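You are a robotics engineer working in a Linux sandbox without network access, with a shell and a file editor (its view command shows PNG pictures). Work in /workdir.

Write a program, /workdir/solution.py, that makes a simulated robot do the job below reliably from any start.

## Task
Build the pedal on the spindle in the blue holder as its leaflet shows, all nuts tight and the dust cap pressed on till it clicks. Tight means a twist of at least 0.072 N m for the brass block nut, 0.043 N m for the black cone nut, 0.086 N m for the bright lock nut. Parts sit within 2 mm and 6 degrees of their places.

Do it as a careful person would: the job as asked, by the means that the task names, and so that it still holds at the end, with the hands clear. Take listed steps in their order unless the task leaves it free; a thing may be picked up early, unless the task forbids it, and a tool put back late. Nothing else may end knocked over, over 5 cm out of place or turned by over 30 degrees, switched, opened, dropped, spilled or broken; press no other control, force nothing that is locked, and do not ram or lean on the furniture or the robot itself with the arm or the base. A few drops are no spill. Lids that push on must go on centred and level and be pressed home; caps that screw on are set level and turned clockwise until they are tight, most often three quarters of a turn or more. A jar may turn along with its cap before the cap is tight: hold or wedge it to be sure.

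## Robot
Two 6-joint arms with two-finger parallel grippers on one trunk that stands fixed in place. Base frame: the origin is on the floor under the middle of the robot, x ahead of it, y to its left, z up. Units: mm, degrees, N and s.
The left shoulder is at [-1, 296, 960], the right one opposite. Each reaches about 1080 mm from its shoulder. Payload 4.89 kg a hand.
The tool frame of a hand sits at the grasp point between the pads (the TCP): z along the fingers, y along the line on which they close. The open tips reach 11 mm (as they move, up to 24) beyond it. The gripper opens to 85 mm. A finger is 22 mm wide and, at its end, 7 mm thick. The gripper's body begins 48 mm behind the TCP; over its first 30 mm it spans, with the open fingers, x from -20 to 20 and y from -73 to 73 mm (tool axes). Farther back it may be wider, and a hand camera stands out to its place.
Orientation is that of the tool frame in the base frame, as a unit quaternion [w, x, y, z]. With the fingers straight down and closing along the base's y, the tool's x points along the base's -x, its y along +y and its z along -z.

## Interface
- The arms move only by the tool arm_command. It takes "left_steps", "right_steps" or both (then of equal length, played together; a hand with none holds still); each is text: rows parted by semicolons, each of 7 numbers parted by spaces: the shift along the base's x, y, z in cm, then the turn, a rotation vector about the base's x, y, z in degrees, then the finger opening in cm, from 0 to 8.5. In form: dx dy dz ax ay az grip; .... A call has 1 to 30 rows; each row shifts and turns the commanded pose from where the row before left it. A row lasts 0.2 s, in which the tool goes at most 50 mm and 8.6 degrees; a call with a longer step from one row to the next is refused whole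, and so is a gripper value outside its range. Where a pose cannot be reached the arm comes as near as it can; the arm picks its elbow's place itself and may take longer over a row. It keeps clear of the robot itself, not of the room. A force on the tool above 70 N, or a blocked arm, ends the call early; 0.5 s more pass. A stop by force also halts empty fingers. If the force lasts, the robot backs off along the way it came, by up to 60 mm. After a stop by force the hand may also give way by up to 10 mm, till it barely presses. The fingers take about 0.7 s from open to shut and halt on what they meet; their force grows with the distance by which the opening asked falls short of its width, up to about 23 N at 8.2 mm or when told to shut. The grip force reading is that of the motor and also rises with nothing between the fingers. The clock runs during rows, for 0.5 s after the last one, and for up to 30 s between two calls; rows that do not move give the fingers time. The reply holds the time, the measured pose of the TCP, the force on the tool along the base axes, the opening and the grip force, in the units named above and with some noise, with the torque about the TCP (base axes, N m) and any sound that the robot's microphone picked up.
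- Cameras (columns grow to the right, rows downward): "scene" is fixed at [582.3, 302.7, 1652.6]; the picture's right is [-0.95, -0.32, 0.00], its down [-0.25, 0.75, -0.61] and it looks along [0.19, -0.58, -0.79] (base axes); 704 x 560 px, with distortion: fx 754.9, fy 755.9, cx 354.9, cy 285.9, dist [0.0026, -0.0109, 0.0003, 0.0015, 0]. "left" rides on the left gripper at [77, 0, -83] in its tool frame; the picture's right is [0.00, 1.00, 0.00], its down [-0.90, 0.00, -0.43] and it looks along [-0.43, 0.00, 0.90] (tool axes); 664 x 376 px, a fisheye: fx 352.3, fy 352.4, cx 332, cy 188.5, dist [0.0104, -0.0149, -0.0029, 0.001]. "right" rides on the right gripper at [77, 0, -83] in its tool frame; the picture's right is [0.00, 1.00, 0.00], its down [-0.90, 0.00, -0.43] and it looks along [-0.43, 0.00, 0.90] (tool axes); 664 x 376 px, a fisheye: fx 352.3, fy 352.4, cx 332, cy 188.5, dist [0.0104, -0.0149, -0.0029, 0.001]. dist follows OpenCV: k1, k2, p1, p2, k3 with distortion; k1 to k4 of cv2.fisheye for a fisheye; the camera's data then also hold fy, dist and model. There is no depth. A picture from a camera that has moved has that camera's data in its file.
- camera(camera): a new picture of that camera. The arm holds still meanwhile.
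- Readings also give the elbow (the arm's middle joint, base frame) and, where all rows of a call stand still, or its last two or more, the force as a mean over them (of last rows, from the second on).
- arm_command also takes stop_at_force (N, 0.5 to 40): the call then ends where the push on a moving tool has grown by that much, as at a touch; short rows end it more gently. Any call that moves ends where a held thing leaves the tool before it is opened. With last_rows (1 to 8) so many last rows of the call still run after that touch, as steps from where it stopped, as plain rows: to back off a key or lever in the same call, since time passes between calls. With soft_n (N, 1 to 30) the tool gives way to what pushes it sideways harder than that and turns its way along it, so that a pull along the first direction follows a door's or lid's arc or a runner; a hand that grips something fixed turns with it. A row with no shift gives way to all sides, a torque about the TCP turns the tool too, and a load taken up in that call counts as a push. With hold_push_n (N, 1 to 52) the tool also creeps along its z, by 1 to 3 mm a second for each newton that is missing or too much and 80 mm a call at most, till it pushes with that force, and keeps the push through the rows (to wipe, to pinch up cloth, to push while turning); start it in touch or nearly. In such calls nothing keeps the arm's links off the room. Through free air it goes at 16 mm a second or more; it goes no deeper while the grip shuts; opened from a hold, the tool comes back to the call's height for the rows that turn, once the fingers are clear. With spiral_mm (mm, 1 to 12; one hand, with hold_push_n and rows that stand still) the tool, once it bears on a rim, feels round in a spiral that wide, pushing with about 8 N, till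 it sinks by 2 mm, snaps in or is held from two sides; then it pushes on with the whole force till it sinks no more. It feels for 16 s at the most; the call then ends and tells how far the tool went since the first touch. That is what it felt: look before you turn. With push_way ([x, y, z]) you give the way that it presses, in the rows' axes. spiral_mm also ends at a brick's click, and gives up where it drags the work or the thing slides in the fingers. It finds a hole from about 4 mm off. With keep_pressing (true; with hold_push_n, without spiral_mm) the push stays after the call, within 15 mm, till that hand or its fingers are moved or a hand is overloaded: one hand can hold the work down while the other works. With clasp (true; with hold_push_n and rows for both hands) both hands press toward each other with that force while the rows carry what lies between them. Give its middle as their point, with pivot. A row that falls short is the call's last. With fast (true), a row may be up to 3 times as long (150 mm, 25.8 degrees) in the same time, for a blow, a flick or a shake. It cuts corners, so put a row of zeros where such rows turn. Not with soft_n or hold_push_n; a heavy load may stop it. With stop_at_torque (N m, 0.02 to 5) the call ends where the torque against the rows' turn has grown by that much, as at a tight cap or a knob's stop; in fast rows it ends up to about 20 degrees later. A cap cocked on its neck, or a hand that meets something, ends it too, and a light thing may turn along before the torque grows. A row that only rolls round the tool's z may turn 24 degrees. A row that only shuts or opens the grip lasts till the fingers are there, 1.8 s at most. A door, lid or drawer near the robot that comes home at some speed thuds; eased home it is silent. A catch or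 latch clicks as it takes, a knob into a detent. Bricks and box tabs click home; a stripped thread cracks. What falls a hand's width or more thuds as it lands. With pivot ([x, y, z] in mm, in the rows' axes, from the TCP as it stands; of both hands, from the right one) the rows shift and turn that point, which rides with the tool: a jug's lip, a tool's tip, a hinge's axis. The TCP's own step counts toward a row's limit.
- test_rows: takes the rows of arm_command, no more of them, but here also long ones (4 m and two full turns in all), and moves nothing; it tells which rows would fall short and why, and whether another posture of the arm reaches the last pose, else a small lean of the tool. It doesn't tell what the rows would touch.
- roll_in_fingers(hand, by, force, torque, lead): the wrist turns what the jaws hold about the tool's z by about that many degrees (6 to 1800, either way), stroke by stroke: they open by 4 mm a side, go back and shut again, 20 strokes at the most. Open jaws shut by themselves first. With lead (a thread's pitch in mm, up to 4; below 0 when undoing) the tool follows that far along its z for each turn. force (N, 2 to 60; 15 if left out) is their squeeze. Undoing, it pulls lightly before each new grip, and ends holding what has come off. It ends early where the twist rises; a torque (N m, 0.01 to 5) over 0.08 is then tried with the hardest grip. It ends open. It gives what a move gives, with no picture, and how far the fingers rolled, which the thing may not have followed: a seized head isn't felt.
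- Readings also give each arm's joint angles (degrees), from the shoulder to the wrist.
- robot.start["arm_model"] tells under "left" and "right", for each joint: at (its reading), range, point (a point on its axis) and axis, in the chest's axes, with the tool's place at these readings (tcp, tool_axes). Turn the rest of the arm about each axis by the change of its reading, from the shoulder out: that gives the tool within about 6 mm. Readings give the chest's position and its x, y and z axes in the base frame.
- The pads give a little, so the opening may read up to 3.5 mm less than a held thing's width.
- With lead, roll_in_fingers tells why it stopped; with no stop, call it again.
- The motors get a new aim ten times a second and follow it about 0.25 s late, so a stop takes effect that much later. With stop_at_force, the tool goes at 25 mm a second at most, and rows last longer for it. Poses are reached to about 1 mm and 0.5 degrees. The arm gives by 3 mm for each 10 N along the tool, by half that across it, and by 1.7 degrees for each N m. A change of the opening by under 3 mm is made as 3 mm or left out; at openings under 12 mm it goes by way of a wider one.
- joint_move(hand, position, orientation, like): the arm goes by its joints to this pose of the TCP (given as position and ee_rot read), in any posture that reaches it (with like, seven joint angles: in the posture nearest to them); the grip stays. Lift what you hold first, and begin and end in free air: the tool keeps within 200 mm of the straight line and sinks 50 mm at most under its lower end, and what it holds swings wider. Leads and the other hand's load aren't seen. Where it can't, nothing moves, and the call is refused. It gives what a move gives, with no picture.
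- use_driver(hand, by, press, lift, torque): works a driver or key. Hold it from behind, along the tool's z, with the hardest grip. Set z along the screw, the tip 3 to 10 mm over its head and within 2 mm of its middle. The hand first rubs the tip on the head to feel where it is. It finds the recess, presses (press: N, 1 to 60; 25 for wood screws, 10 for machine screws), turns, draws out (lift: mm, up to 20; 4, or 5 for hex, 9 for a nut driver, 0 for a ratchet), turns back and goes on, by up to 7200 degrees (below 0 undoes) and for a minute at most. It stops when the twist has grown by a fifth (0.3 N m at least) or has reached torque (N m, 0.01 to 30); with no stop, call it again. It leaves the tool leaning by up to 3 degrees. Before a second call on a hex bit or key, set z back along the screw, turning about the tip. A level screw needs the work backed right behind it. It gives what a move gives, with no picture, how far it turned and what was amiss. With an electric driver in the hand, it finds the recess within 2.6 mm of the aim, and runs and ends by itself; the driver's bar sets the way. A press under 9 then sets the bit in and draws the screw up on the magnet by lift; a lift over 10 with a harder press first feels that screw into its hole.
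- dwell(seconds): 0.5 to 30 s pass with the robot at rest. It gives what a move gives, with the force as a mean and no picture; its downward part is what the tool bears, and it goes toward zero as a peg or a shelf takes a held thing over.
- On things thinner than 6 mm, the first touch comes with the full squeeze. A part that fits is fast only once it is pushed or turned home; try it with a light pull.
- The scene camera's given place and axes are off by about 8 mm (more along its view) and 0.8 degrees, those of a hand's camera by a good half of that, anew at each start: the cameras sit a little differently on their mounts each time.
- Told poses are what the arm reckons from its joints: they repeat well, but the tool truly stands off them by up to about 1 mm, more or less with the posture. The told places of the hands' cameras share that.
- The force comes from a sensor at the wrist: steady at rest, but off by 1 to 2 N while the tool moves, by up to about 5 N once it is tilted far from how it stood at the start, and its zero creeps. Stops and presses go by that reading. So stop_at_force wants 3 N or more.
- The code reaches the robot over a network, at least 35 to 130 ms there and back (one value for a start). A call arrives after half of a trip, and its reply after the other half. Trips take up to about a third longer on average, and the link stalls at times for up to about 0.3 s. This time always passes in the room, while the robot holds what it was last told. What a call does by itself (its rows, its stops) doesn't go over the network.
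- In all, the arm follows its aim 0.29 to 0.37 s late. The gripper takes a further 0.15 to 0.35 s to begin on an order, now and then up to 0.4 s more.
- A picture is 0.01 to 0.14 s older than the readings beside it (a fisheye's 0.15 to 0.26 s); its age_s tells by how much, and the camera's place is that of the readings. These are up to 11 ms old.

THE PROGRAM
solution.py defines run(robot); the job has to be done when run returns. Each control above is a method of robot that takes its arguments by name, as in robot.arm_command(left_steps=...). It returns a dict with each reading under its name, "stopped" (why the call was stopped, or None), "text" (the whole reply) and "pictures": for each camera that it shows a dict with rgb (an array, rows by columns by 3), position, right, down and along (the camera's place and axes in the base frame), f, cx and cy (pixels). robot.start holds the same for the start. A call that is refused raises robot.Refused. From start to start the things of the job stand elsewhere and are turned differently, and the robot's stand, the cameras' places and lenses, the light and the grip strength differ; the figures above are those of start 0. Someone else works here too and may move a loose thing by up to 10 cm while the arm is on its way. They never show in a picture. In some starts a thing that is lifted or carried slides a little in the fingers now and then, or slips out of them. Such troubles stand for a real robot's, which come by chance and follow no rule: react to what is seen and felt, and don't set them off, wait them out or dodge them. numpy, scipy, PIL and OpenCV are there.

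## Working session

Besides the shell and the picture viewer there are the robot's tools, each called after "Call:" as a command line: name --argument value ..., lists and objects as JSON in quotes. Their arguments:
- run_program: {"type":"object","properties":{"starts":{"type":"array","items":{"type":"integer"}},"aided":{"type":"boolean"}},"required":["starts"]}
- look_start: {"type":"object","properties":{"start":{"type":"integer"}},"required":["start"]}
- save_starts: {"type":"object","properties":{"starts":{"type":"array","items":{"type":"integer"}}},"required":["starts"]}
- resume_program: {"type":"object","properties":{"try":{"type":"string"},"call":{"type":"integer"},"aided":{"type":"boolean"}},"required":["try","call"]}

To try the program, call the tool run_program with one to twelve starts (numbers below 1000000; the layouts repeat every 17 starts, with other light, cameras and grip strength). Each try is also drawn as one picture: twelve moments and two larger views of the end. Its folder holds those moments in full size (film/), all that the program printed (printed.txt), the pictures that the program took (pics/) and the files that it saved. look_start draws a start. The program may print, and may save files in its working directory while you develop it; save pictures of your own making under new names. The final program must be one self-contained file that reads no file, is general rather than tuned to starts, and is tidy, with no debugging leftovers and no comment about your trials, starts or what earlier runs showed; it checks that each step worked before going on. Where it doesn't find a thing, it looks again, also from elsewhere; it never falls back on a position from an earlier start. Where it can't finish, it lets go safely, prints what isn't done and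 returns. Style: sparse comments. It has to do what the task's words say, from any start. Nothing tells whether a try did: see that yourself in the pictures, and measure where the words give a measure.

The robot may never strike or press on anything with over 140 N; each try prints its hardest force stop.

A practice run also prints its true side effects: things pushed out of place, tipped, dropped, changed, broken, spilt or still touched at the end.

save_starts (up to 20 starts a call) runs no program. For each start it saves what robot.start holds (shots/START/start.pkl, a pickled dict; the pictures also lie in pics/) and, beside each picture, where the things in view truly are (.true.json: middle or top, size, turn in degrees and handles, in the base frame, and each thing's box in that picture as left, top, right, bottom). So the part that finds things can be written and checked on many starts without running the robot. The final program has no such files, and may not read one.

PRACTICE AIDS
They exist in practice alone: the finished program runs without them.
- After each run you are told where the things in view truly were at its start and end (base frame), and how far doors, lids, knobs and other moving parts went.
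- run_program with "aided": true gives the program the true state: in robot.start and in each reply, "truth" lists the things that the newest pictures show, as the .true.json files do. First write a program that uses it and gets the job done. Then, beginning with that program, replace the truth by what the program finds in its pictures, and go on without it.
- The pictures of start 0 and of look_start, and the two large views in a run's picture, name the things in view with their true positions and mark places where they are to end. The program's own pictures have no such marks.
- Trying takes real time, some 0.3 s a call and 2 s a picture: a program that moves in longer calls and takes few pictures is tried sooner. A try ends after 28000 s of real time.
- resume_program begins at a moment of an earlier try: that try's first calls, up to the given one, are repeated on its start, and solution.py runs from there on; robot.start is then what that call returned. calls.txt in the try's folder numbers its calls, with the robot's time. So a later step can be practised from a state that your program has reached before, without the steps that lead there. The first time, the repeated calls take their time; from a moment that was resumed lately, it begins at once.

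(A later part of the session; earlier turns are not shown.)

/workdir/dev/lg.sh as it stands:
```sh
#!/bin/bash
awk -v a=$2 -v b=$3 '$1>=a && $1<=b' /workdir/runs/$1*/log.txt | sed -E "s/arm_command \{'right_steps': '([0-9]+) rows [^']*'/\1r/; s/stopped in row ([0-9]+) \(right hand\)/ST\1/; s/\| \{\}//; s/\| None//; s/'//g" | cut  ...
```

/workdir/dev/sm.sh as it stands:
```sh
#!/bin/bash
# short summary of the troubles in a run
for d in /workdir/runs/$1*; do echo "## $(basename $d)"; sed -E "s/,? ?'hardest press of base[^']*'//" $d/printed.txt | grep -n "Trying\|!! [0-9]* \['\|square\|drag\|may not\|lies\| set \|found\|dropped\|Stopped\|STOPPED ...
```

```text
truly, at the end (base frame, mm): dust seal middle [775.0, -315.0, 772.0], turned -79.0 degrees; ball cage middle [775.0, -315.0, 776.0], turned -70.0 degrees; pedal cup middle [775.0, -315.0, 779.0], turned -79.0 degrees; pedal cup middle [776.0, -315.0, 860.0], turned -74.0 degrees; pedal cage frame middle [776.0, -315.0, 824.0], turned -91.0 degrees; chrome barrel middle [775.0, -315.0, 820.0], turned -93.0 degrees; tread block middle [775.0, -341.0, 820.0], turned -90.0 degrees; tread block middle [776.0, -289.0, 820.0], turned 90.0 degrees; outer end plate middle [775.0, -315.0, 862.0], turned -91.0 degrees; brass block nut middle [776.0, -289.0, 868.0], turned 85.0 degrees; brass block nut middle [775.0, -341.0, 868.0], turned -114.0 degrees; black cone nut middle [775.0, -315.0, 871.0], turned -90.0 degrees; black dust cap middle [775.0, -315.0, 877.0], turned -98.0 degrees; bearing board middle [775.0, -498.0, 750.0], turned -81.0 degrees; block board middle [788.0, -146.0, 754.0], turned -92.0 degrees
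.5  -0.32  0.27] 3.1 0.54
  twist [0.12 0.13 0.13 0.15 0.16 0.18 0.19] -0.01 12.0 12.5
  stroke 8 z 138.8 dz 0.0 24 True 12.5 [ 1.7 -1.2 -1.6] 0.18
CK lock call 980 1571.3
== cap
  inspect dust cap [ 844.28 -331.65  753.25] [-0.04 -0.21 -0.24] tilt 0.0 [0.59, 0.38, 0.6] 0.57
  choose dust cap 336 (0.8, 25.8, 'pitch', 0, 'on pad', array([ 0. ,  0. , -7.1]), 135, 35.8, array([0., 0., 1.]))
  pre dust cap [ 0.07 -0.27  0.  ] 0.65
  width 25.9 25.8 [ 0.56  0.32 -0.57] [ 2.2  -1.05 -0.94]
  inhand [ 0.26  0.28 -0.  ] [-0.2  0. ] 0.59 [ 0.92  0.24 -0.88] [ 0.1 -0. ] 0.59
  rod 28 [-0.2   0.47] 0.7
  lower 125.9 end 126.0 [-0.16 -0.19] [ 3.1 -0.4 -0.1]
  cap True [-0.18 -0.63 -0.27] [ 1.81 -1.01 -1.12] 25.9
  press 12 [0.72 0.27 0.1 ] [-2.23  0.11 13.54]
  press 18 [ 0.72 -0.03 -0.1 ] [-1.36  0.76 19.29]
  !! 1028 ['heard: snap']
  press 24 [ 0.12  0.07 -1.4 ] [-1.73 -0.82 24.82]
  press 30 [ 0.12  0.07 -1.4 ] [-3.08 -1.45 31.36]
  sunk 1.2 True
CK cap call 1033 1678.2
...............................................................................................................................................................................................................................................................................................................................................................................................................................................................................................................................................................................................................................................................................................................................................................................................................................................................................................................................................................................................................................................................................................................................................................................................................................................................................................................................................................................................................................................................................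.............................................................................
DONE cpu 85 real 2694

start 39: the program ran to its end; ended at 1796 s after 1054 calls; force stops 0; side effects: none; picture: runs/043_start39/film.png
truly, at the start (base frame, mm): dust seal middle [621.0, -572.0, 759.0], turned -90.0 degrees; ball cage middle [621.0, -507.0, 759.0], turned -90.0 degrees; ball cage middle [746.0, -443.0, 759.0], turned -90.0 degrees; pedal cup middle [684.0, -572.0, 762.0], turned -90.0 degrees; pedal cup middle [684.0, -507.0, 758.0], turned -90.0 degrees; pedal cage frame middle [849.0, -161.0, 770.0], turned -85.0 degrees; chrome barrel middle [623.0, -195.0, 792.0], turned -91.0 degrees; tread block middle [600.0, -244.0, 751.0], turned -9.0 degrees; tread block middle [844.0, -254.0, 781.0], turned 152.0 degrees; outer end plate middle [696.0, -100.0, 759.0], turned -91.0 degrees; spindle washer middle [746.0, -573.0, 758.0], turned -90.0 degrees; brass block nut middle [571.0, -67.0, 761.0], turned -91.0 degrees; brass block nut middle [570.0, -127.0, 761.0], turned -91.0 degrees; black cone nut middle [746.0, -508.0, 761.0], turned -90.0 degrees; bright lock nut middle [811.0, -563.0, 760.0], turned -90.0 degrees; black dust cap middle [573.0, -362.0, 752.0], turned -161.0 degrees
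truly, at the end (base frame, mm): dust seal middle [675.0, -315.0, 772.0], turned -84.0 degrees; ball cage middle [675.0, -315.0, 776.0], turned -89.0 degrees; pedal cup middle [675.0, -315.0, 779.0], turned -84.0 degrees; pedal cup middle [675.0, -315.0, 860.0], turned -88.0 degrees; pedal cage frame middle [675.0, -315.0, 824.0], turned -92.0 degrees; chrome barrel middle [675.0, -316.0, 820.0], turned -88.0 degrees; tread block middle [676.0, -289.0, 820.0], turned 89.0 degrees; tread block middle [674.0, -341.0, 820.0], turned 88.0 degrees; outer end plate middle [675.0, -315.0, 862.0], turned -92.0 degrees; brass block nut middle [676.0, -289.0, 868.0], turned 15.0 degrees; brass block nut middle [674.0, -341.0, 868.0], turned -110.0 degrees; black cone nut middle [675.0, -315.0, 871.0], turned -90.0 degrees; black dust cap middle [675.0, -315.0, 877.0], turned -163.0 degrees; block board middle [670.0, -134.0, 754.0], turned -91.0 degrees; bearing board middle [716.0, -507.0, 750.0], turned -90.0 degrees; worn pulley middle [600.0, 245.0, 761.0], turned -90.0 degrees
12.4
  stroke 8 z 138.0 dz -0.1 24 True 12.4 [-0.3 -0.5 -0.5] 0.21
   nut [ 0.03  0.08 -0.46] 4.7 0.66
  twist [0.14 0.19 0.19] 0.033 12.0 12.4
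  stroke 9 z 137.5 dz 0.0 10 True 12.4 [-0.3  4.2 -0.6] 0.22
CK lock call 1002 1708.0
== cap
  inspect dust cap [ 572.36 -361.59  752.45] [-0.08 -0.11 -0.26] tilt 0.0 [0.65, 0.41] 0.64
  choose dust cap 336 (0.0, 25.8, 'pitch', 0, 'on pad', array([ 0. ,  0. , -7.1]), 90, 35.8, array([0., 0., 1.]))
  pre dust cap [0.08 0.   0.  ] 0.69
  width 25.6 25.8 [ 0.46 -0.52 -0.17] [-1.31  0.23  0.36]
  inhand [ 0.06  0.55 -0.  ] [ 0.4 -0. ] 0.56 [0.04 0.55 0.02] [ 0.4 -0. ] 0.56
  rod 28 [-0.16  0.66] 0.66
  lower 125.6 end 126.0 [ 0.23 -0.23] [-1.8 -1.1  1.9]
  cap True [-0.47 -0.28  0.33] [-0.52 -1.26  0.5 ] 25.6
  press 12 [ 0.93  0.22 -0.2 ] [ 0.31  0.57 12.24]
  !! 1047 ['heard: snap']
  press 18 [ 0.93  0.12 -0.9 ] [-2.4  -1.84 18.1 ]
  press 24 [ 0.83  0.02 -1.  ] [-0.7  -0.64 23.97]
  sunk 1.0 True
CK cap call 1052 1791.2
............................................................................................................................................................................................................................................................................................................................................................................................................................................................................................................................................................................................................................................................................................................................................................................................................................................................................................................................................................................................................................................................................................................................................................................................................................................................................................................................................................................................................................................................................................................................................................
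DONE cpu 118 real 2569

start 42: the program ran to its end; ended at 1694 s after 1038 calls; force stops 0; side effects: none; picture: runs/043_start42/film.png
truly, at the start (base frame, mm): dust seal middle [634.0, -627.0, 759.0], turned -77.0 degrees; ball cage middle [619.0, -563.0, 759.0], turned -77.0 degrees; ball cage middle [726.0, -472.0, 759.0], turned -77.0 degrees; pedal cup middle [695.0, -613.0, 762.0], turned -77.0 degrees; pedal cup middle [680.0, -549.0, 758.0], turned -77.0 degrees; pedal cage frame middle [679.0, -301.0, 764.0], turned -128.0 degrees; chrome barrel middle [701.0, -246.0, 792.0], turned -90.0 degrees; tread block middle [837.0, -318.0, 781.0], turned -170.0 degrees; tread block middle [936.0, -104.0, 752.0], turned -81.0 degrees; outer end plate middle [772.0, -150.0, 759.0], turned -90.0 degrees; spindle washer middle [755.0, -599.0, 758.0], turned -77.0 degrees; brass block nut middle [647.0, -119.0, 761.0], turned -90.0 degrees; brass block nut middle [646.0, -179.0, 761.0], turned -90.0 degrees; black cone nut middle [741.0, -535.0, 761.0], turned -77.0 degrees; bright lock nut middle [816.0, -575.0, 760.0], turned -77.0 degrees; black dust cap middle [770.0, -274.0, 761.0], turned -164.0 degrees
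truly, at the end (base frame, mm): dust seal middle [725.0, -365.0, 772.0], turned -76.0 degrees; ball cage middle [725.0, -365.0, 776.0], turned -67.0 degrees; pedal cup middle [725.0, -365.0, 779.0], turned -76.0 degrees; pedal cup middle [725.0, -365.0, 860.0], turned -71.0 degrees; pedal cage frame middle [725.0, -365.0, 824.0], turned 91.0 degrees; chrome barrel middle [725.0, -365.0, 820.0], turned -89.0 degrees; tread block middle [726.0, -391.0, 820.0], turned 89.0 degrees; outer end plate middle [725.0, -365.0, 862.0], turned -90.0 degrees; black cone nut middle [725.0, -365.0, 871.0], turned -31.0 degrees; black dust cap middle [725.0, -365.0, 877.0], turned -165.0 degrees; bearing board middle [712.0, -542.0, 750.0], turned -77.0 degrees; block board middle [746.0, -185.0, 754.0], turned -90.0 degrees
8] 0.15
   nut [-0.14 -0.24 -1.17] 10.9 0.45
  twist [0.13 0.16 0.2 ] 0.007 12.0 12.4
  stroke 10 z 136.9 dz 0.1 10 True 12.4 [-0.3  0.1  2.2] 0.21
CK lock call 985 1600.8
== cap
  inspect dust cap [ 769.2  -273.78  761.55] [-0.49  0.15  0.5 ] tilt 0.0 [0.55, 0.35, 0.56] 0.54
  choose dust cap 336 (0.0, 25.8, 'pitch', 0, 'on pad', array([ 0. ,  0. , -7.1]), 90, 35.8, array([0., 0., 1.]))
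  pre dust cap [ 0.22 -0.09  0.  ] 0.63
  width 25.6 25.8 [ 0.09  0.07 -0.17] [-0.49 -1.09  2.01]
  inhand [-0.03  0.3   0.  ] [-0. -0.] 0.63 [ 0.23  0.3  -0.36] [0.1 0. ] 0.6
  rod 28 [-0.27  0.58] 0.69
  lower 125.8 end 126.0 [ 0.03 -0.62] [-0.6 -1.3  2.7]
  cap True [ 0.37 -0.33  0.43] [-0.84 -0.89  2.36] 25.6
  press 12 [ 0.37 -0.03  0.1 ] [-0.87 -0.11 10.01]
  press 18 [ 0.47 -0.13  0.  ] [-1.81 -1.03 15.43]
  !! 1031 ['heard: snap']
  press 24 [ 0.07 -0.13 -1.  ] [-2.55  0.57 20.63]
  press 30 [-0.03 -0.03 -1.1 ] [-1.43 -0.9  27.75]
  sunk 1.0 True
CK cap call 1036 1689.6
............................................................................................................................................................................................................................................................................................................................................................................................................................................................................................................................................................................................................................................................................................................................................................................................................................................................................................................................................................................................................................................................................................................................................................................................................................................................................................................................................................................................................................................................................................................................................................
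DONE cpu 111 real 2481

start 47: the program ran to its end; ended at 1737 s after 1007 calls; force stops 0; side effects: none; picture: runs/043_start47/film.png
truly, at the start (base frame, mm): dust seal middle [517.0, -509.0, 759.0], turned -92.0 degrees; ball cage middle [519.0, -444.0, 759.0], turned -92.0 degrees; ball cage middle [646.0, -383.0, 759.0], turned -92.0 degrees; pedal cup middle [580.0, -511.0, 762.0], turned -92.0 degrees; pedal cup middle [582.0, -446.0, 758.0], turned -92.0 degrees; pedal cage frame middle [837.0, -91.0, 753.0], turned -102.0 degrees; chrome barrel middle [627.0, -153.0, 792.0], turned -85.0 degrees; tread block middle [460.0, -10.0, 781.0], turned -80.0 degrees; tread block middle [488.0, -146.0, 752.0], turned 74.0 degrees; outer end plate middle [688.0, -50.0, 759.0], turned -85.0 degrees; spindle washer middle [642.0, -513.0, 758.0], turned -92.0 degrees; brass block nut middle [561.0, -32.0, 761.0], turned -85.0 degrees; brass block nut middle [567.0, -91.0, 761.0], turned -85.0 degrees; black cone nut middle [644.0, -448.0, 761.0], turned -92.0 degrees; bright lock nut middle [707.0, -505.0, 760.0], turned -92.0 degrees; black dust cap middle [759.0, -276.0, 752.0], turned 125.0 degrees
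truly, at the end (base frame, mm): dust seal middle [625.0, -265.0, 772.0], turned -80.0 degrees; ball cage middle [625.0, -265.0, 776.0], turned -95.0 degrees; ball cage middle [625.0, -266.0, 863.0], turned -29.0 degrees; pedal cup middle [625.0, -265.0, 779.0], turned -95.0 degrees; pedal cup middle [626.0, -265.0, 860.0], turned -91.0 degrees; pedal cage frame middle [626.0, -265.0, 824.0], turned 88.0 degrees; chrome barrel middle [625.0, -265.0, 820.0], turned -87.0 degrees; tread block middle [626.0, -240.0, 820.0], turned -91.0 degrees; tread block middle [625.0, -291.0, 820.0], turned 90.0 degrees; outer end plate middle [626.0, -265.0, 862.0], turned 88.0 degrees; spindle washer middle [625.0, -265.0, 876.0], turned -104.0 degrees; brass block nut middle [625.0, -291.0, 868.0], turned -145.0 degrees; brass block nut middle [626.0, -239.0, 868.0], turned -170.0 degrees; black cone nut middle [625.0, -265.0, 871.0], turned -89.0 degrees; bright lock nut middle [625.0, -265.0, 880.0], turned -74.0 degrees; black dust cap middle [625.0, -265.0, 877.0], turned 126.0 degrees
52
  twist [0.16 0.13] 0.027 11.8 12.9
  stroke 9 z 136.8 dz 0.0 6 True 12.9 [0.  0.2 0.6] 0.16
CK lock call 953 1645.9
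== cap
  inspect dust cap [ 758.9  -275.27  752.85] [-0.01 -0.42 -0.01] tilt 0.0 [0.6, 0.39, 0.59] 0.57
  choose dust cap 336 (0.0, 25.8, 'pitch', 0, 'on pad', array([ 0. ,  0. , -7.1]), 90, 35.8, array([0., 0., 1.]))
  pre dust cap [-0.07 -0.34  0.  ] 0.65
  width 26.3 25.8 [-0.23 -0.09  0.03] [ 0.    0.05 -0.04]
  inhand [-0.04  0.33 -0.  ] [-1.5  0. ] 0.57 [ 0.94  0.28 -1.2 ] [-0.9  0. ] 0.59
  rod 28 [0.15 0.46] 0.65
  lower 125.9 end 126.0 [-0.19 -0.71] [ 0.2 -0.3  1.1]
  cap True [ 0.09 -0.28 -0.27] [ 0.25  0.53 -0.27] 25.9
  press 12 [ 0.59  0.42 -0.1 ] [ 0.58 -0.22 11.07]
  press 18 [ 0.79  0.22 -0.2 ] [-1.14  0.25 17.42]
  press 24 [ 0.69  0.02 -0.4 ] [-0.25  0.51 23.29]
  !! 1000 ['heard: snap']
  press 30 [ 0.49  0.02 -1.5 ] [-3.61 -2.46 29.76]
  press 36 [ 0.49 -0.08 -1.6 ] [-3.26 -0.84 35.24]
  sunk 1.2 True
CK cap call 1005 1732.3
............................................................................................................................................................................................................................................................................................................................................................................................................................................................................................................................................................................................................................................................................................................................................................................................................................................................................................................................................................................................................................................................................................................................................................................................................................................................................................................................................................................................................................................................................................................................................................
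DONE cpu 95 real 2719

start 48: the program ran to its end; ended at 1671 s after 974 calls; force stops 0; side effects: none; picture: runs/043_start48/film.png
truly, at the start (base frame, mm): dust seal middle [566.0, -582.0, 759.0], turned -102.0 degrees; ball cage middle [580.0, -518.0, 759.0], turned -102.0 degrees; ball cage middle [716.0, -480.0, 759.0], turned -102.0 degrees; pedal cup middle [628.0, -595.0, 762.0], turned -102.0 degrees; pedal cup middle [642.0, -531.0, 758.0], turned -102.0 degrees; pedal cage frame middle [550.0, -380.0, 751.0], turned -109.0 degrees; chrome barrel middle [540.0, -299.0, 792.0], turned -69.0 degrees; tread block middle [774.0, -337.0, 781.0], turned 45.0 degrees; tread block middle [359.0, -217.0, 751.0], turned -88.0 degrees; outer end plate middle [570.0, -183.0, 759.0], turned -69.0 degrees; spindle washer middle [689.0, -607.0, 758.0], turned -102.0 degrees; brass block nut middle [443.0, -200.0, 761.0], turned -69.0 degrees; brass block nut middle [464.0, -256.0, 761.0], turned -69.0 degrees; black cone nut middle [702.0, -544.0, 761.0], turned -102.0 degrees; bright lock nut middle [754.0, -611.0, 760.0], turned -102.0 degrees; black dust cap middle [763.0, -386.0, 752.0], turned 74.0 degrees
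truly, at the end (base frame, mm): dust seal middle [675.0, -365.0, 772.0], turned -104.0 degrees; ball cage middle [675.0, -365.0, 776.0], turned -109.0 degrees; pedal cup middle [675.0, -365.0, 779.0], turned -104.0 degrees; pedal cup middle [675.0, -365.0, 860.0], turned -102.0 degrees; pedal cage frame middle [676.0, -365.0, 824.0], turned 90.0 degrees; chrome barrel middle [676.0, -366.0, 820.0], turned -75.0 degrees; tread block middle [676.0, -391.0, 820.0], turned 89.0 degrees; tread block middle [676.0, -340.0, 820.0], turned -91.0 degrees; outer end plate middle [676.0, -366.0, 862.0], turned -90.0 degrees; spindle washer middle [675.0, -365.0, 876.0], turned -175.0 degrees; brass block nut middle [676.0, -339.0, 868.0], turned 172.0 degrees; brass block nut middle [676.0, -391.0, 868.0], turned -112.0 degrees; black cone nut middle [675.0, -365.0, 871.0], turned -90.0 degrees; bright lock nut middle [675.0, -365.0, 880.0], turned -81.0 degrees; black dust cap middle [675.0, -365.0, 877.0], turned 74.0 degrees; block board middle [559.0, -225.0, 754.0], turned -69.0 degrees
[0.13 0.14 0.15 0.14 0.15 0.2  0.19] 0.017 12.0 12.5
  stroke 8 z 137.6 dz -0.1 24 True 12.5 [0.1 0.7 0.9] 0.21
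CK lock call 920 1567.5
== cap
  inspect dust cap [ 763.33 -386.65  752.25] [-0.32  0.01  0.15] tilt 0.0 [0.58, 0.36, 0.59] 0.59
  choose dust cap 336 (0.0, 25.8, 'pitch', 0, 'on pad', array([ 0. ,  0. , -7.1]), 90, 35.8, array([0., 0., 1.]))
  pre dust cap [-0.19 -0.19  0.  ] 0.65
  width 25.7 25.8 [-0.14 -0.26 -0.07] [0.34 1.08 0.97]
  inhand [0.45 0.21 0.  ] [-0.5 -0. ] 0.6 [ 1.01  0.16 -0.79] [-0.2 -0. ] 0.6
  rod 28 [-0.17  0.53] 0.72
  lower 125.8 end 126.0 [ 0.02 -0.42] [0.1 0.9 1.4]
  cap True [ 0.06  0.43 -0.17] [0.24 0.86 0.73] 25.7
  press 12 [0.46 0.43 0.  ] [-1.86  0.2  11.26]
  press 18 [ 0.36  0.23 -0.3 ] [-0.76  0.6  17.24]
  press 24 [ 0.36  0.63 -0.4 ] [-0.98 -0.78 23.36]
  !! 967 ['heard: snap']
  press 30 [-0.24  0.73 -1.6 ] [-3.89  0.56 29.5 ]
  press 36 [-0.44  0.73 -1.6 ] [-1.25 -0.7  35.55]
  sunk 1.2 True
CK cap call 972 1666.2
............................................................................................................................................................................................................................................................................................................................................................................................................................................................................................................................................................................................................................................................................................................................................................................................................................................................................................................................................................................................................................................................................................................................................................................................................................................................................................................................................................................................................................................................................................................................................................
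DONE cpu 94 real 2677

start 49: the program ran to its end; ended at 1748 s after 1058 calls; force stops 0; side effects: none; picture: runs/043_start49/film.png
truly, at the start (base frame, mm): dust seal middle [676.0, -518.0, 759.0], turned -96.0 degrees; ball cage middle [683.0, -453.0, 759.0], turned -96.0 degrees; ball cage middle [814.0, -401.0, 759.0], turned -96.0 degrees; pedal cup middle [739.0, -524.0, 762.0], turned -96.0 degrees; pedal cup middle [746.0, -459.0, 758.0], turned -96.0 degrees; pedal cage frame middle [772.0, -292.0, 790.0], turned -69.0 degrees; chrome barrel middle [793.0, -151.0, 792.0], turned -88.0 degrees; tread block middle [1012.0, -106.0, 779.0], turned -176.0 degrees; tread block middle [663.0, -157.0, 781.0], turned 178.0 degrees; outer end plate middle [860.0, -52.0, 759.0], turned -88.0 degrees; spindle washer middle [801.0, -530.0, 758.0], turned -96.0 degrees; brass block nut middle [734.0, -26.0, 761.0], turned -88.0 degrees; brass block nut middle [736.0, -86.0, 761.0], turned -88.0 degrees; black cone nut middle [807.0, -466.0, 761.0], turned -96.0 degrees; bright lock nut middle [866.0, -527.0, 760.0], turned -96.0 degrees; black dust cap middle [884.0, -202.0, 753.0], turned -4.0 degrees
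truly, at the end (base frame, mm): dust seal middle [825.0, -265.0, 772.0], turned -91.0 degrees; pedal cup middle [825.0, -265.0, 779.0], turned -82.0 degrees; pedal cup middle [826.0, -265.0, 860.0], turned -89.0 degrees; pedal cage frame middle [826.0, -265.0, 824.0], turned -90.0 degrees; chrome barrel middle [826.0, -265.0, 820.0], turned -100.0 degrees; tread block middle [826.0, -291.0, 820.0], turned 92.0 degrees; tread block middle [826.0, -239.0, 820.0], turned 92.0 degrees; outer end plate middle [826.0, -265.0, 862.0], turned 90.0 degrees; brass block nut middle [826.0, -291.0, 868.0], turned 91.0 degrees; brass block nut middle [825.0, -239.0, 868.0], turned -105.0 degrees; black cone nut middle [825.0, -265.0, 871.0], turned -90.0 degrees; black dust cap middle [825.0, -265.0, 877.0], turned -75.0 degrees; bearing board middle [777.0, -462.0, 750.0], turned -96.0 degrees; block board middle [836.0, -88.0, 754.0], turned -88.0 degrees
3 0.14 0.15 0.16 0.16 0.17] 0.033 11.9 12.7
  stroke 9 z 137.0 dz -0.1 24 True 12.7 [ 0.   1.2 -0.6] 0.2
   nut [-0.18 -0.35 -0.37] 8.5 0.58
  twist [0.1  0.18 0.19] 0.01 11.9 12.4
  stroke 10 z 136.6 dz 0.0 10 True 12.4 [ 0.6  0.3 -0.3] 0.2
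CK lock call 1012 1668.5
== cap
  choose dust cap 336 (0.0, 25.8, 'pitch', 0, 'on pad', array([ 0. ,  0. , -7.1]), 90, 35.8, array([0., 0., 1.]))
  pre dust cap [-0.2  -0.22  0.  ] 0.7
  width 25.7 25.8 [-0.02 -0.08 -0.37] [-0.4   0.67 -0.56]
  inhand [-0.08  0.66 -0.  ] [-0.9  0. ] 0.58 [ 0.77  0.66 -1.19] [-0.2  0. ] 0.58
  rod 28 [-0.22  0.72] 0.65
  lower 127.2 end 126.0 [-0.31 -0.81] [-1.5  0.3 -0.8]
  cap True [-0.17  0.35 -0.07] [-0.54  0.68 -0.5 ] 25.7
  press 12 [ 0.23 -0.05  0.2 ] [-1.1   0.28 12.39]
  press 18 [-0.07  0.05 -0.  ] [ 0.02 -0.55 18.16]
  !! 1051 ['heard: snap']
  press 24 [-0.37 -0.05 -1.2 ] [-2.2   0.61 23.82]
  press 30 [-0.47  0.05 -1.3 ] [-1.18 -0.93 30.64]
  sunk 1.1 True
CK cap call 1056 1742.6
............................................................................................................................................................................................................................................................................................................................................................................................................................................................................................................................................................................................................................................................................................................................................................................................................................................................................................................................................................................................................................................................................................................................................................................................................................................................................................................................................................................................................................................................................................................................................................
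DONE cpu 79 real 2709

start 50: the program ran to its end; ended at 753 s after 486 calls; force stops 0; side effects: pd frame on the floor; picture: runs/043_start50/film.png
truly, at the start (base frame, mm): dust seal middle [536.0, -561.0, 759.0], turned -110.0 degrees; ball cage middle [558.0, -500.0, 759.0], turned -110.0 degrees; ball cage middle [698.0, -482.0, 759.0], turned -110.0 degrees; pedal cup middle [595.0, -583.0, 762.0], turned -110.0 degrees; pedal cup middle [617.0, -522.0, 758.0], turned -110.0 degrees; pedal cage frame middle [873.0, -274.0, 751.0], turned 172.0 degrees; chrome barrel middle [695.0, -252.0, 792.0], turned -90.0 degrees; tread block middle [585.0, -267.0, 781.0], turned -8.0 degrees; tread block middle [855.0, -397.0, 781.0], turned -131.0 degrees; outer end plate middle [765.0, -155.0, 759.0], turned -90.0 degrees; spindle washer middle [653.0, -604.0, 758.0], turned -110.0 degrees; brass block nut middle [640.0, -125.0, 761.0], turned -90.0 degrees; brass block nut middle [640.0, -185.0, 761.0], turned -90.0 degrees; black cone nut middle [675.0, -543.0, 761.0], turned -110.0 degrees; bright lock nut middle [717.0, -617.0, 760.0], turned -110.0 degrees; black dust cap middle [828.0, -327.0, 752.0], turned 80.0 degrees
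truly, at the end (base frame, mm): dust seal middle [725.0, -364.0, 772.0], turned -105.0 degrees; ball cage middle [725.0, -365.0, 776.0], turned -112.0 degrees; ball cage middle [697.0, -482.0, 759.0], turned -110.0 degrees; pedal cup middle [725.0, -364.0, 779.0], turned -104.0 degrees; pedal cup middle [617.0, -522.0, 758.0], turned -110.0 degrees; pedal cage frame middle [-739.0, -296.0, 8.0], turned 128.0 degrees; chrome barrel middle [697.0, -252.0, 792.0], turned -90.0 degrees; tread block middle [585.0, -267.0, 781.0], turned -8.0 degrees; tread block middle [855.0, -397.0, 781.0], turned -131.0 degrees; outer end plate middle [766.0, -155.0, 759.0], turned -90.0 degrees; spindle washer middle [652.0, -604.0, 758.0], turned -110.0 degrees; brass block nut middle [641.0, -125.0, 761.0], turned -90.0 degrees; brass block nut middle [641.0, -185.0, 761.0], turned -90.0 degrees; black cone nut middle [675.0, -543.0, 761.0], turned -110.0 degrees; bright lock nut middle [717.0, -617.0, 760.0], turned -110.0 degrees; black dust cap middle [828.0, -327.0, 752.0], turned 80.0 degrees
05 -0.6 ] [ 0.53 -0.61  2.4 ]
  !! 193 ['heard: thud, thud', 'stopped in row 9 (right hand): the held thing left the tool; the commanded pose is now the measured one']
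Trying again: the arm was stopped on its way
  !! 194 ['heard: thud, thud, thud']
  missing frame [([898.0, -240.0, 780.0], 0.28), ([910.0, -204.0, 765.0], 0.33), ([910.0, -263.0, 765.0], 0.41), ([897.0, -202.0, 777.0], 0.21)]
  inspect frame [ 904.83 -262.87  768.25] [-4.91  0.46  3.24] tilt 89.3 [0.28] 0.28
  missing frame [([911.0, -199.0, 763.0], 0.34), ([910.0, -275.0, 765.0], 0.39), ([899.0, -20.0, 756.0], 0.28), ([890.0, -234.0, 780.0], 0.23)]
  inspect frame [ 911.6  -275.82  768.24] [ 1.63 -0.62  3.68] tilt 89.9 [0.24] 0.24
  missing frame [([767.0, -71.0, 783.0], 0.28), ([455.0, -666.0, 761.0], 0.27), ([907.0, -213.0, 763.0], 0.28), ([901.0, -237.0, 771.0], 0.3)]
  seat frame [ 0.45  0.33 -0.09] 0.4 0.1
  seat frame [-0.47 -1.43 -0.53] -0.3 0.1
............................................................................................................................................................................................................................................................................................................................................................................................................................................................................................................................................................................................................................................................................................................................................................................................................................................................................................................................................................................................................................................................................................................................................................................................................................................................................................................................................................................................................................................................................................................................................................
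STOPPED at frame: Lost('the frame was not found') cpu 88 real 881

start 51: the program ran to its end; ended at 1599 s after 996 calls; force stops 0; side effects: none; picture: runs/043_start51/film.png
truly, at the start (base frame, mm): dust seal middle [774.0, -515.0, 759.0], turned -77.0 degrees; ball cage middle [760.0, -451.0, 759.0], turned -77.0 degrees; ball cage middle [867.0, -360.0, 759.0], turned -77.0 degrees; pedal cup middle [836.0, -500.0, 762.0], turned -77.0 degrees; pedal cup middle [821.0, -437.0, 758.0], turned -77.0 degrees; pedal cage frame middle [932.0, -219.0, 790.0], turned -145.0 degrees; chrome barrel middle [769.0, -149.0, 792.0], turned -94.0 degrees; tread block middle [992.0, -8.0, 781.0], turned -93.0 degrees; tread block middle [989.0, -118.0, 762.0], turned -5.0 degrees; outer end plate middle [846.0, -57.0, 759.0], turned -94.0 degrees; spindle washer middle [896.0, -486.0, 758.0], turned -77.0 degrees; brass block nut middle [724.0, -18.0, 761.0], turned -94.0 degrees; brass block nut middle [719.0, -78.0, 761.0], turned -94.0 degrees; black cone nut middle [881.0, -423.0, 761.0], turned -77.0 degrees; bright lock nut middle [957.0, -462.0, 760.0], turned -77.0 degrees; black dust cap middle [717.0, -261.0, 752.0], turned -77.0 degrees
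truly, at the end (base frame, mm): dust seal middle [825.0, -265.0, 772.0], turned -76.0 degrees; pedal cup middle [825.0, -265.0, 779.0], turned -60.0 degrees; pedal cup middle [826.0, -265.0, 860.0], turned -86.0 degrees; pedal cage frame middle [826.0, -265.0, 824.0], turned 89.0 degrees; chrome barrel middle [825.0, -265.0, 820.0], turned -87.0 degrees; tread block middle [826.0, -239.0, 820.0], turned -89.0 degrees; tread block middle [825.0, -291.0, 820.0], turned -90.0 degrees; outer end plate middle [826.0, -265.0, 862.0], turned 89.0 degrees; brass block nut middle [825.0, -291.0, 868.0], turned 21.0 degrees; brass block nut middle [826.0, -239.0, 868.0], turned -112.0 degrees; black cone nut middle [825.0, -265.0, 871.0], turned -91.0 degrees; black dust cap middle [825.0, -265.0, 877.0], turned -75.0 degrees; block board middle [818.0, -90.0, 754.0], turned -94.0 degrees; bearing board middle [852.0, -430.0, 750.0], turned -77.0 degrees
.0 0.63
  twist [0.16 0.16 0.18 0.22] 0.037 11.8 12.6
  stroke 9 z 136.8 dz 0.0 14 True 12.6 [-2.9  2.4  0.1] 0.26
CK lock call 942 1514.4
== cap
  inspect dust cap [ 716.26 -260.59  752.34] [-0.23  0.04  0.  ] tilt 0.0 [0.69, 0.4] 0.69
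  choose dust cap 336 (0.0, 25.8, 'pitch', 0, 'on pad', array([ 0. ,  0. , -7.1]), 90, 35.8, array([0., 0., 1.]))
  pre dust cap [0.31 0.03 0.  ] 0.68
  width 25.5 25.8 [-0.17  0.46  0.54] [-0.81  0.23  0.44]
  inhand [ 0.44  0.26 -0.  ] [ 0.4 -0. ] 0.59 [0.21 0.28 0.36] [ 0.3 -0. ] 0.57
  rod 28 [0.25 0.03] 0.67
  lower 125.7 end 126.0 [-0.08  0.62] [-1.8  0.8  0.8]
  cap True [-0.27 -0.05 -0.27] [-0.13  0.85 -0.35] 25.5
  press 12 [0.93 0.45 0.  ] [-0.69  0.14 11.55]
  press 18 [0.93 0.45 0.  ] [-1.25  0.62 18.57]
  press 24 [ 0.83  0.75 -0.2 ] [-1.42 -0.96 24.12]
  !! 989 ['heard: snap']
  press 30 [ 0.33  0.45 -1.5 ] [-4.59 -0.23 30.19]
  press 36 [ 0.13  0.55 -1.5 ] [-0.67 -0.46 36.32]
  sunk 1.1 True
CK cap call 994 1594.2
............................................................................................................................................................................................................................................................................................................................................................................................................................................................................................................................................................................................................................................................................................................................................................................................................................................................................................................................................................................................................................................................................................................................................................................................................................................................................................................................................................................................................................................................................................................................................................
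DONE cpu 100 real 2672
```

```bash
cd /workdir; awk '/^== frame/{f=1} f' runs/043_start50/printed.txt | head -20 | cut -c1-220; dev/lg.sh 043_start50 168 195 | cut -c1-260; ls runs/043_start50/film runs/043_start50/ov_* | head -60
```

```text
== frame
  inspect frame [ 872.88 -273.63  751.32] [ 0.34 -0.22 -0.3 ] tilt 98.8 [0.57] 0.57
  choose frame 88 None
  choose frame 1678 (7.6, 57.6, 'pitch', 77, 'on pad', array([10. , -0. ,  0.6]), -98, 67.6, array([0., 0., 1.]))
  pre frame [ 0.71 -0.07  0.  ] 0.59
  width 57.7 57.6 [ 0.05  0.05 -0.6 ] [ 0.53 -0.61  2.4 ]
  !! 193 ['heard: thud, thud', 'stopped in row 9 (right hand): the held thing left the tool; the commanded pose is now the measured one']
Trying again: the arm was stopped on its way
  !! 194 ['heard: thud, thud, thud']
  missing frame [([898.0, -240.0, 780.0], 0.28), ([910.0, -204.0, 765.0], 0.33), ([910.0, -263.0, 765.0], 0.41), ([897.0, -202.0, 777.0], 0.21)]
  inspect frame [ 904.83 -262.87  768.25] [-4.91  0.46  3.24] tilt 89.3 [0.28] 0.28
  missing frame [([911.0, -199.0, 763.0], 0.34), ([910.0, -275.0, 765.0], 0.39), ([899.0, -20.0, 756.0], 0.28), ([890.0, -234.0, 780.0], 0.23)]
  inspect frame [ 911.6  -275.82  768.24] [ 1.63 -0.62  3.68] tilt 89.9 [0.24] 0.24
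  missing frame [([767.0, -71.0, 783.0], 0.28), ([455.0, -666.0, 761.0], 0.27), ([907.0, -213.0, 763.0], 0.28), ([901.0, -237.0, 771.0], 0.3)]
  seat frame [ 0.45  0.33 -0.09] 0.4 0.1
  seat frame [-0.47 -1.43 -0.53] -0.3 0.1
............................................................................................................................................................................................................................
STOPPED at frame: Lost('the frame was not found') cpu 88 real 881
168 284.4 1r} -> p [724.8, -336.3, 844.5] w 60.3 F [-2.95, 1.65, 1.47] M [-0.04, -0.33, 0.21]  
169 288.3 15r} -> p [871.5, -267.1, 830.1] w 60.3 F [0.9, -0.3, 0.0] M [0.05, 0.12, 0.06]  
170 289.2 1r} -> p [871.5, -267.0, 830.3] w 60.3 F [0.89, -0.35, 0.17] M [0.06, 0.13, 0.06]  
172 292.2 10r} -> p [877.4, -270.0, 830.1] w 60.3 F [1.3, -0.3, 0.8] M [0.04, 0.21, 0.05]  
173 293.2 1r} -> p [877.4, -270.3, 830.2] w 60.3 F [1.08, -0.19, 0.68] M [0.02, 0.16, 0.03]  
175 298.3 20r} -> p [868.2, -270.5, 829.6] w 60.3 F [0.1, 0.4, -0.8] M [-0.04, 0.07, 0.02]  
176 299.3 1r} -> p [868.1, -270.5, 829.7] w 60.3 F [0.52, 0.29, -0.33] M [-0.03, 0.12, 0.03]  
178 303.9 1r} -> p [868.1, -270.5, 829.8] w 68.4 F [0.52, 0.31, -0.3] M [0.0, 0.1, 0.02]  
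179 310.8 30r} -> p [870.5, -285.0, 815.3] w 68.4 F [2.0, 0.1, -0.8] M [0.06, 0.29, 0.11]  
180 313.6 10r} -> p [872.0, -290.3, 810.1] w 68.4 F [1.7, -0.1, -0.4] M [0.05, 0.25, 0.1]  
181 314.5 1r} -> p [871.5, -290.6, 810.3] w 68.4 F [1.83, -0.43, -0.15] M [0.07, 0.28, 0.11]  
183 317.3 8r, stop_at_force: 6} -> p [872.5, -290.5, 774.6] w 68.4 F [2.3, -0.2, -0.2] M [0.05, 0.31, 0.16]  
184 319.1 5r, stop_at_force: 6} -> p [872.5, -290.2, 769.4] w 68.4 F [2.1, -0.3, -0.2] M [0.05, 0.3, 0.14]  
185 320.4 3r, stop_at_force: 6} -> p [872.4, -290.2, 765.2] w 68.4 F [1.9, -0.7, 0.0] M [0.12, 0.27, 0.13]  
186 321.6 1r} -> p [872.3, -290.2, 765.2] w 62.4 F [1.77, -0.55, -0.02] M [0.07, 0.26, 0.13]  
187 323.7 6r, stop_at_force: 3} -> p [872.6, -290.2, 764.0] w 62.4 F [1.7, -0.4, 0.6] M [0.1, 0.26, 0.11] | ST6: the force on the tool changed by as much as was asked; th
188 325.1 1r} -> p [872.3, -290.3, 765.3] w 57.7 F [0.74, -0.7, 1.88] M [0.06, 0.34, 0.13]  
189 326.2 2r} -> p [872.4, -290.3, 765.3] w 57.7 F [0.53, -0.61, 2.4] M [0.1, 0.31, 0.12]  
190 327.8 4r, stop_at_force: 20} -> p [872.4, -290.5, 773.8] w 57.7 F [1.6, -0.3, -0.6] M [0.03, 0.22, 0.1]  
191 329.5 5r} -> p [872.3, -290.2, 823.5] w 57.7 F [2.0, -1.1, -1.0] M [0.15, 0.26, 0.13]  
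192 337.7 30r} -> p [494.9, -323.1, 915.6] w 57.7 F [3.4, -1.2, -1.8] M [0.3, 0.3, 0.42]  
193 340.1 11r} -> p [404.3, -330.3, 890.1] w 48.4 F [3.6, -1.6, -1.3] M [0.35, 0.25, 0.5] | ST9: the held thing left the tool; the commanded pose is now the measured one 
194 341.2 2r} -> p [404.4, -330.5, 890.0] w 48.4 F [3.92, -1.14, -1.13] M [0.28, 0.29, 0.53]  | {heard: thud, thud, thud}
195 343.4 7r, stop_at_force: 15} -> p [404.3, -330.4, 923.7] w 48.4 F [3.4, -1.3, -0.9] M [0.27, 0.29, 0.44]  
runs/043_start50/ov_001.png
runs/043_start50/ov_002.png
runs/043_start50/ov_003.png
runs/043_start50/ov_004.png
runs/043_start50/ov_005.png
runs/043_start50/ov_006.png
runs/043_start50/ov_007.png
runs/043_start50/ov_008.png
runs/043_start50/ov_009.png
runs/043_start50/ov_010.png
runs/043_start50/ov_011.png
runs/043_start50/ov_012.png
runs/043_start50/ov_013.png
runs/043_start50/ov_014.png
runs/043_start50/ov_015.png
runs/043_start50/ov_016.png
runs/043_start50/ov_017.png
runs/043_start50/ov_018.png
runs/043_start50/ov_019.png
runs/043_start50/ov_020.png
runs/043_start50/ov_021.png
runs/043_start50/ov_022.png
runs/043_start50/ov_023.png

runs/043_start50/film:
00_0s.png
01_23s.png
02_45s.png
03_88s.png
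04_132s.png
05_172s.png
06_220s.png
07_284s.png
08_356s.png
09_499s.png
10_629s.png
11_753s.png
```

```bash
cd /workdir; dev/sm.sh 043 130 12 | grep -v square
```

```text
## 043_start35
43:   found 0 [0. 0.] -3.5
64:   found 2 [0.4  0.69] -3.1
## 043_start36
44:   found 4 [-0.8  0. ] -2.6
64:  set True [ 0.82 -0.03 -0.23] tilt 0.0 0.0
69:  !! 292 ['heard: thud', 'stopped in row 8 (right hand): the held thing left the tool; the commanded pose is now the measured o
70:Trying again: the arm was stopped on its way
180:   found 0 [0. 0.] -3.2
205:   found 0 [0. 0.] -3.1
## 043_start38
42:   found 2 [0.4  0.69] -2.8
63:Trying again: the tread block did not go down its rod
67:   found 9 [0.49 1.52] -3.7
205:   found 14 [-0.49 -1.52] -2.7
## 043_start39
13:  set True [ 0.51 -0.42 -1.56] tilt 180.0 180.0
50:  set True [ 0.72 -0.37  0.03] tilt 0.0 0.0
58:   found 4 [-0.8  0. ] -3.6
## 043_start42
12:  set True [-0.16  0.57 -1.21] tilt 180.0 180.0
49:  set True [-0.36 -0.41 -0.15] tilt 0.0 0.0
177:   found 4 [-0.8  0. ] -2.9
## 043_start47
12:  set True [0.75 0.13 0.17] tilt 0.0 0.0
49:  set True [ 0.54 -0.21  1.09] tilt 15.0 15.0
57:   found 0 [0. 0.] -3.6
87:   found 0 [0. 0.] -3.7
## 043_start48
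12:  set True [-0.03  0.83  0.96] tilt 0.0 0.0
49:  set True [0.27 0.39 0.59] tilt 1.0 0.0
57:   found 0 [0. 0.] -3.4
77:   found 2 [0.4  0.69] -3.7
## 043_start49
12:  set True [-0.25 -0.1   0.68] tilt 1.0 0.0
20:  set True [ 0.48 -0.57 -1.12] tilt 15.0 0.0
58:   found 0 [0. 0.] -3.3
82:   found 3 [-0.4   0.69] -3.5
84:   found 2 [0.4  0.69] -2.7
86:   found 1 [0.8 0. ] -2.3
98:   found 2 [0.4  0.69] -3.4
145:   found 3 [-0.4   0.69] -3.1
191:   found 0 [0. 0.] -3.4
193:   found 4 [-0.8  0. ] -2.9
## 043_start50
40:  !! 193 ['heard: thud, thud', 'stopped in row 9 (right hand): the held thing left the tool; the commanded pose is now the meas
41:Trying again: the arm was stopped on its way
42:  !! 194 ['heard: thud, thud, thud']
51:STOPPED at frame: Lost('the frame was not found') cpu 88 real 881
## 043_start51
12:  set True [ 0.26 -0.29  0.45] tilt 180.0 180.0
77:  set True [0.34 0.7  0.09] tilt 0.0 0.0
85:   found 2 [0.4  0.69] -3.3
132:   found 1 [0.8 0. ] -3.1
```

View /workdir/runs/043_start50/film/08_356s.png

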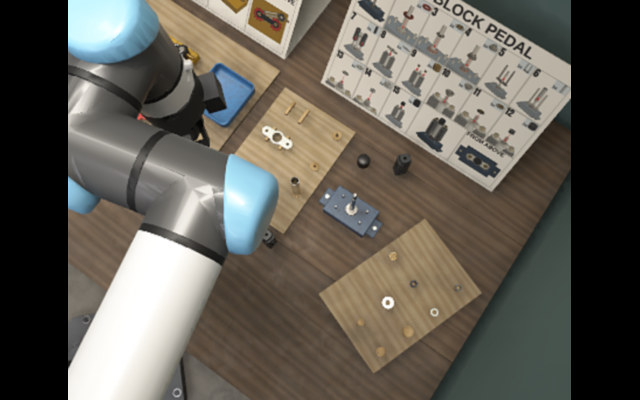

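```bash
cd /workdir; grep -h "the held thing left" runs/0[2-4]*/log.txt | cut -c1-90 | head -30; for d in runs/0[2-4]*; do n=$(grep -c "the held thing left" $d/log.txt 2>/dev/null); [ "${n:-0}" -gt 0 ] && echo $d $n; done; sed -n 62,76p runs/043_start36/printed.txt | cut -c1-200
```

```text
1109 1731.3 arm_command {'right_steps': '2 rows 0.0000 0.0000 0.3278 0.0000 0.0000 0.0000 
235 357.2 arm_command {'right_steps': '5 rows 0.0000 0.0000 1.0000 0.0000 0.0000 0.0000 4.
381 592.8 arm_command {'right_steps': '14 rows 0.0000 0.0000 2.2849 -0.0000 -0.0001 0.0000
456 699.2 arm_command {'right_steps': '30 rows 0.0000 0.0000 1.9399 0.0000 0.0000 -0.0000 
411 734.2 arm_command {'right_steps': '12 rows 0.0000 0.0000 1.7099 -0.0000 -0.0000 -0.000
349 640.6 arm_command {'right_steps': '26 rows 0.0000 -0.0000 1.7133 -0.0000 -0.0000 -0.00
313 552.5 arm_command {'right_steps': '5 rows 0.0000 0.0000 1.0000 0.0000 0.0000 0.0000 1.
118 185.3 arm_command {'right_steps': '5 rows 0.0000 0.0000 1.0000 0.0000 0.0000 0.0000 0.
388 627.5 arm_command {'right_steps': '10 rows -0.8109 -2.0042 0.8760 0.9340 0.6876 -5.341
135 218.0 arm_command {'right_steps': '1 rows 0.0000 0.0000 0.6000 0.0000 0.0000 0.0000 1.
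292 491.0 arm_command {'right_steps': '18 rows 0.0000 0.0000 2.2849 -0.0000 0.0000 -0.0000
193 340.1 arm_command {'right_steps': '11 rows -1.5085 -0.1300 0.0000 1.2889 -5.0137 3.487
runs/023_start0 1
runs/027_start17 1
runs/028_start21 2
runs/028_start22 1
runs/028_start30 1
runs/029_start30 1
runs/037_start27 2
runs/037_start29 1
runs/043_start36 1
runs/043_start50 1
  width 21.5 21.6 [-0.55 -0.35 -0.5 ] [ 0.33 -0.09  0.21]
  inhand [ 0.3   0.31 -0.  ] [ 0.8 -0. ] 0.53 [ 1.61  0.31 -2.5 ] [ 1.7 -0. ] 0.58
  set True [ 0.82 -0.03 -0.23] tilt 0.0 0.0
  inspect tread block [ 400.68 -263.84  781.1 ] [1.  0.2 0. ] tilt 0.0 [0.61] 0.59
  choose tread block 84 (0.8, 24.6, 'pitch', 0, 'on pad', array([0. , 0. , 5.2]), 0, 34.6, array([0., 0., 1.]))
  pre tread block [-0.13  0.17  0.  ] 0.57
  width 24.4 24.6 [ 0.25  0.07 -0.33] [ 0.52 -0.07  0.17]
  !! 292 ['heard: thud', 'stopped in row 8 (right hand): the held thing left the tool; the commanded pose is now the measured one']
Trying again: the arm was stopped on its way
  missing tread block [([449.0, -263.0, 782.0], 0.58), ([421.0, -270.0, 762.0], 0.14), ([444.0, -293.0, 748.0], 0.17), ([394.0, -281.0, 772.0], 0.09)]
  inspect tread block [ 448.79 -263.44  781.1 ] [-0.1   0.03 -0.5 ] tilt 0.0 [0.56] 0.55
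  choose tread block 84 (0.6, 24.6, 'pitch', 0, 'on pad', array([0. , 0. , 5.2]), 16, 34.6, array([0., 0., 1.]))
  pre tread block [-0.32 -0.16  0.  ] 0.56
  width 24.1 24.6 [-0.18  0.   -0.33] [0.12 0.32 0.14]
  inhand [0.49 0.41 0.  ] [0.8 0. ] 0.55 [ 1.57  0.38 -1.42] [2. 0.] 0.56
```

```bash
cd /workdir; ls shots | head -40 | tr '\n' ' '; cat dev/dv.py | head -60; sed -n 1,60p dev/p2_cam.py
```

```text
0 1 10 11 12 13 14 15 16 17 18 2 21 3 34 4 5 6 7 8 9 import pickle, glob, json, sys, os, time
for f in sorted(glob.glob('/workdir/dev/p[0-9]*_*.py')): exec(compile(open(f).read(), f, 'exec'))
exec(compile(open('/workdir/dev/dbg.py').read(),'dbg.py','exec'))
from mont import mont
np.set_printoptions(precision=2, suppress=True, linewidth=170, legacy="1.25")
def truth(start):
    T={}
    for c in ['scene','left','right']:
        for t in json.load(open(f'/workdir/shots/{start%17}/pics/000_{c}.true.json'))['things']:
            T[(t['name'],tuple(t['centre']))]=t
    return list(T.values())
def raw_survey(start):
    D=pickle.load(open(sorted(glob.glob(f'/workdir/runs/*_start{start}/survey.pkl'))[-1],'rb'))
    V=[View(v['pic'],v['w']) for v in D['views']]
    M=np.array([inv(pose(v['p'],v['R']))@w.told for v,w in zip(D['views'],V)])
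    told=pose(M[:,:3,3].mean(0),Rot.from_matrix(M[:,:3,:3]).mean().as_matrix())
    return V,told,D
def mv_mount(start):
    fn=f'/workdir/dev/cache/mv{start}.pkl'; os.makedirs('/workdir/dev/cache',exist_ok=True)
    V,told,D=raw_survey(start)
    if not os.path.exists(fn):
        for v in V: v.mount(told,told)
        m=matched_rays(V); tools=np.array([v.tool for v in V])
        mk=lambda x: pose(told[:3,3]+x[:3],turn(x[3:6])@told[:3,:3])
        x=np.zeros(6)
        for lim,fs in ((20,2),(3,.4)):
            k=abs(epipolar_errors(tools@mk(x),m))<lim; mm=[c[k] for c in m]
            x=least_squares(lambda x: np.r_[epipolar_errors(tools@mk(x),mm),x[:3]/5,x[3:]/.5],x,loss='cauchy',f_scale=fs).x
        print(start,x,np.median(abs(epipolar_errors(tools@mk(x),mm))).round(2),k.sum())
        pickle.dump((mk(x),mm),open(fn,'wb'))
    M=pickle.load(open(fn,'rb'))[0]
    for v in V: v.mount(told,M)
    cast=colour_cast(V[:3],740)
    for v in V: v.colour-=cast
    return V,told,M
def ortho(views,o,a,b,ra,rb,s=4,agg=np.median):
    g=grid(np.arange(*ra,1/s),np.arange(*rb,1/s)); P=np.asarray(o)+g[...,:1]*a+g[...,1:]*b
    L=[]
    for v in views:
        uv=v.px(P); c=sample(v.rgb.astype(np.float32),uv); c[sample(v.free,uv)<.9]=np.nan; L.append(c)
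    import warnings; warnings.simplefilter('ignore')
    return np.nan_to_num(np.nanmedian(L,0))[:,:,::-1].astype(np.uint8)
def load_pic(f,told,M,opening=85.2):
    p=json.load(open(f[:-3]+'json')); p['rgb']=cv2.imread(f)[:,:,::-1].copy()
    return View(p,opening).mount(told,M)
def lab(im,ra,rb,s,step=5,g=.7):
    im=(255*(im/255.)**g).astype(np.uint8).copy()
    for a in np.arange(np.ceil(ra[0]/step)*step,ra[1],step):
        cv2.putText(im,'%g'%a,(0,int((a-ra[0])*s)+4),0,.4,(0,0,255))
        for b in np.arange(np.ceil(rb[0]/step)*step,rb[1],step): cv2.circle(im,(int((b-rb[0])*s),int((a-ra[0])*s)),1,(0,255,255),-1)
    for b in np.arange(np.ceil(rb[0]/step)*step,rb[1],step): cv2.putText(im,'%g'%b,(int((b-rb[0])*s)-6,12),0,.4,(0,0,255))
    return im
def side(v,o,ra,rb,s=8,step=5):
    d=unit((np.asarray(o)-v.eye)*[1,1,0])
    return lab(ortho([v],o,-Z,np.cross(d,Z),ra,rb,s),ra,rb,s,step)
def top(vs,o,yaw,ra,rb,s=8,step=5):
    return lab(ortho(vs,o,rz(yaw)@-X,rz(yaw)@-Y,ra,rb,s),ra,rb,s,step)
def hcat(ims,out):
    h=max(i.shape[0] for i in ims)
    M=np.hstack([np.pad(i,((0,h-i.shape[0]),(0,4),(0,0))) for i in ims])
# ---------------------------------------------------------------- the hand camera

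def pad_tip(opening):
    """How far the fingertips reach beyond the tool point at an opening."""
    return np.sqrt(57.1 ** 2 - (opening / 2 - 6.3) ** 2) - 33.25


class View:
    """One picture of the fisheye hand camera."""

    def __init__(self, picture, opening, cast=0):
        u, _, vt = np.linalg.svd(np.array([picture['right'], picture['down'], picture['along']], float).T)
        self.told = pose(picture['position'], u @ vt)
        self.T = self.told
        self.picture, self.rgb, self.opening = picture, np.asarray(picture['rgb']), opening
        self.f = np.float32([picture['f'], picture.get('fy', picture['f'])])
        self.middle = np.float32([picture['cx'], picture['cy']])
        self.k = np.float32(picture['dist'])
        self.tool, self.changed = None, 1.0
        self.free = self.open = np.ones(self.rgb.shape[:2], np.float32)
        red, green, blue = np.log(self.soft() + 8).transpose(2, 0, 1)
        self.colour = np.dstack([(red + green + blue) / 3, red - blue, green - (red + blue) / 2]) - cast

    def soft(self):
        return cv2.GaussianBlur(self.rgb.astype(np.float32), (0, 0), 0.6)

    def slopes(self):
        soft = self.soft()
        level = 32 * (cv2.GaussianBlur(soft, (0, 0), 4) + 25)
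        return cv2.Scharr(soft, -1, 1, 0) / level, cv2.Scharr(soft, -1, 0, 1) / level

    @property
    def eye(self):
        return self.T[:3, 3]

    def bend(self, t):
        t2, k = t * t, self.k
        return 1 + t2 * (k[0] + t2 * (k[1] + t2 * (k[2] + t2 * k[3])))

    def local_px(self, q):
        r = np.sqrt(q[..., 0] ** 2 + q[..., 1] ** 2) + 1e-9
        t = np.minimum(np.arctan2(r, q[..., 2]), 1.4)
        return q[..., :2] * (t * self.bend(t) / r)[..., None] * self.f + self.middle

    def px(self, P):
        P = np.asarray(P)
        T = self.T.astype(np.float32) if P.dtype == np.float32 else self.T
        return self.local_px((P - T[:3, 3]) @ T[:3, :3])

    def local_ray(self, uv):
        a = (np.asarray(uv, float) - self.middle) / self.f
        t = d = norm(a) + 1e-12
        for _ in range(5):
            t = d / self.bend(t)
        return np.concatenate([a * (np.sin(t) / d)[..., None], np.cos(t)[..., None]], -1)

    def ray(self, uv):
        return self.local_ray(uv) @ self.T[:3, :3].T
```

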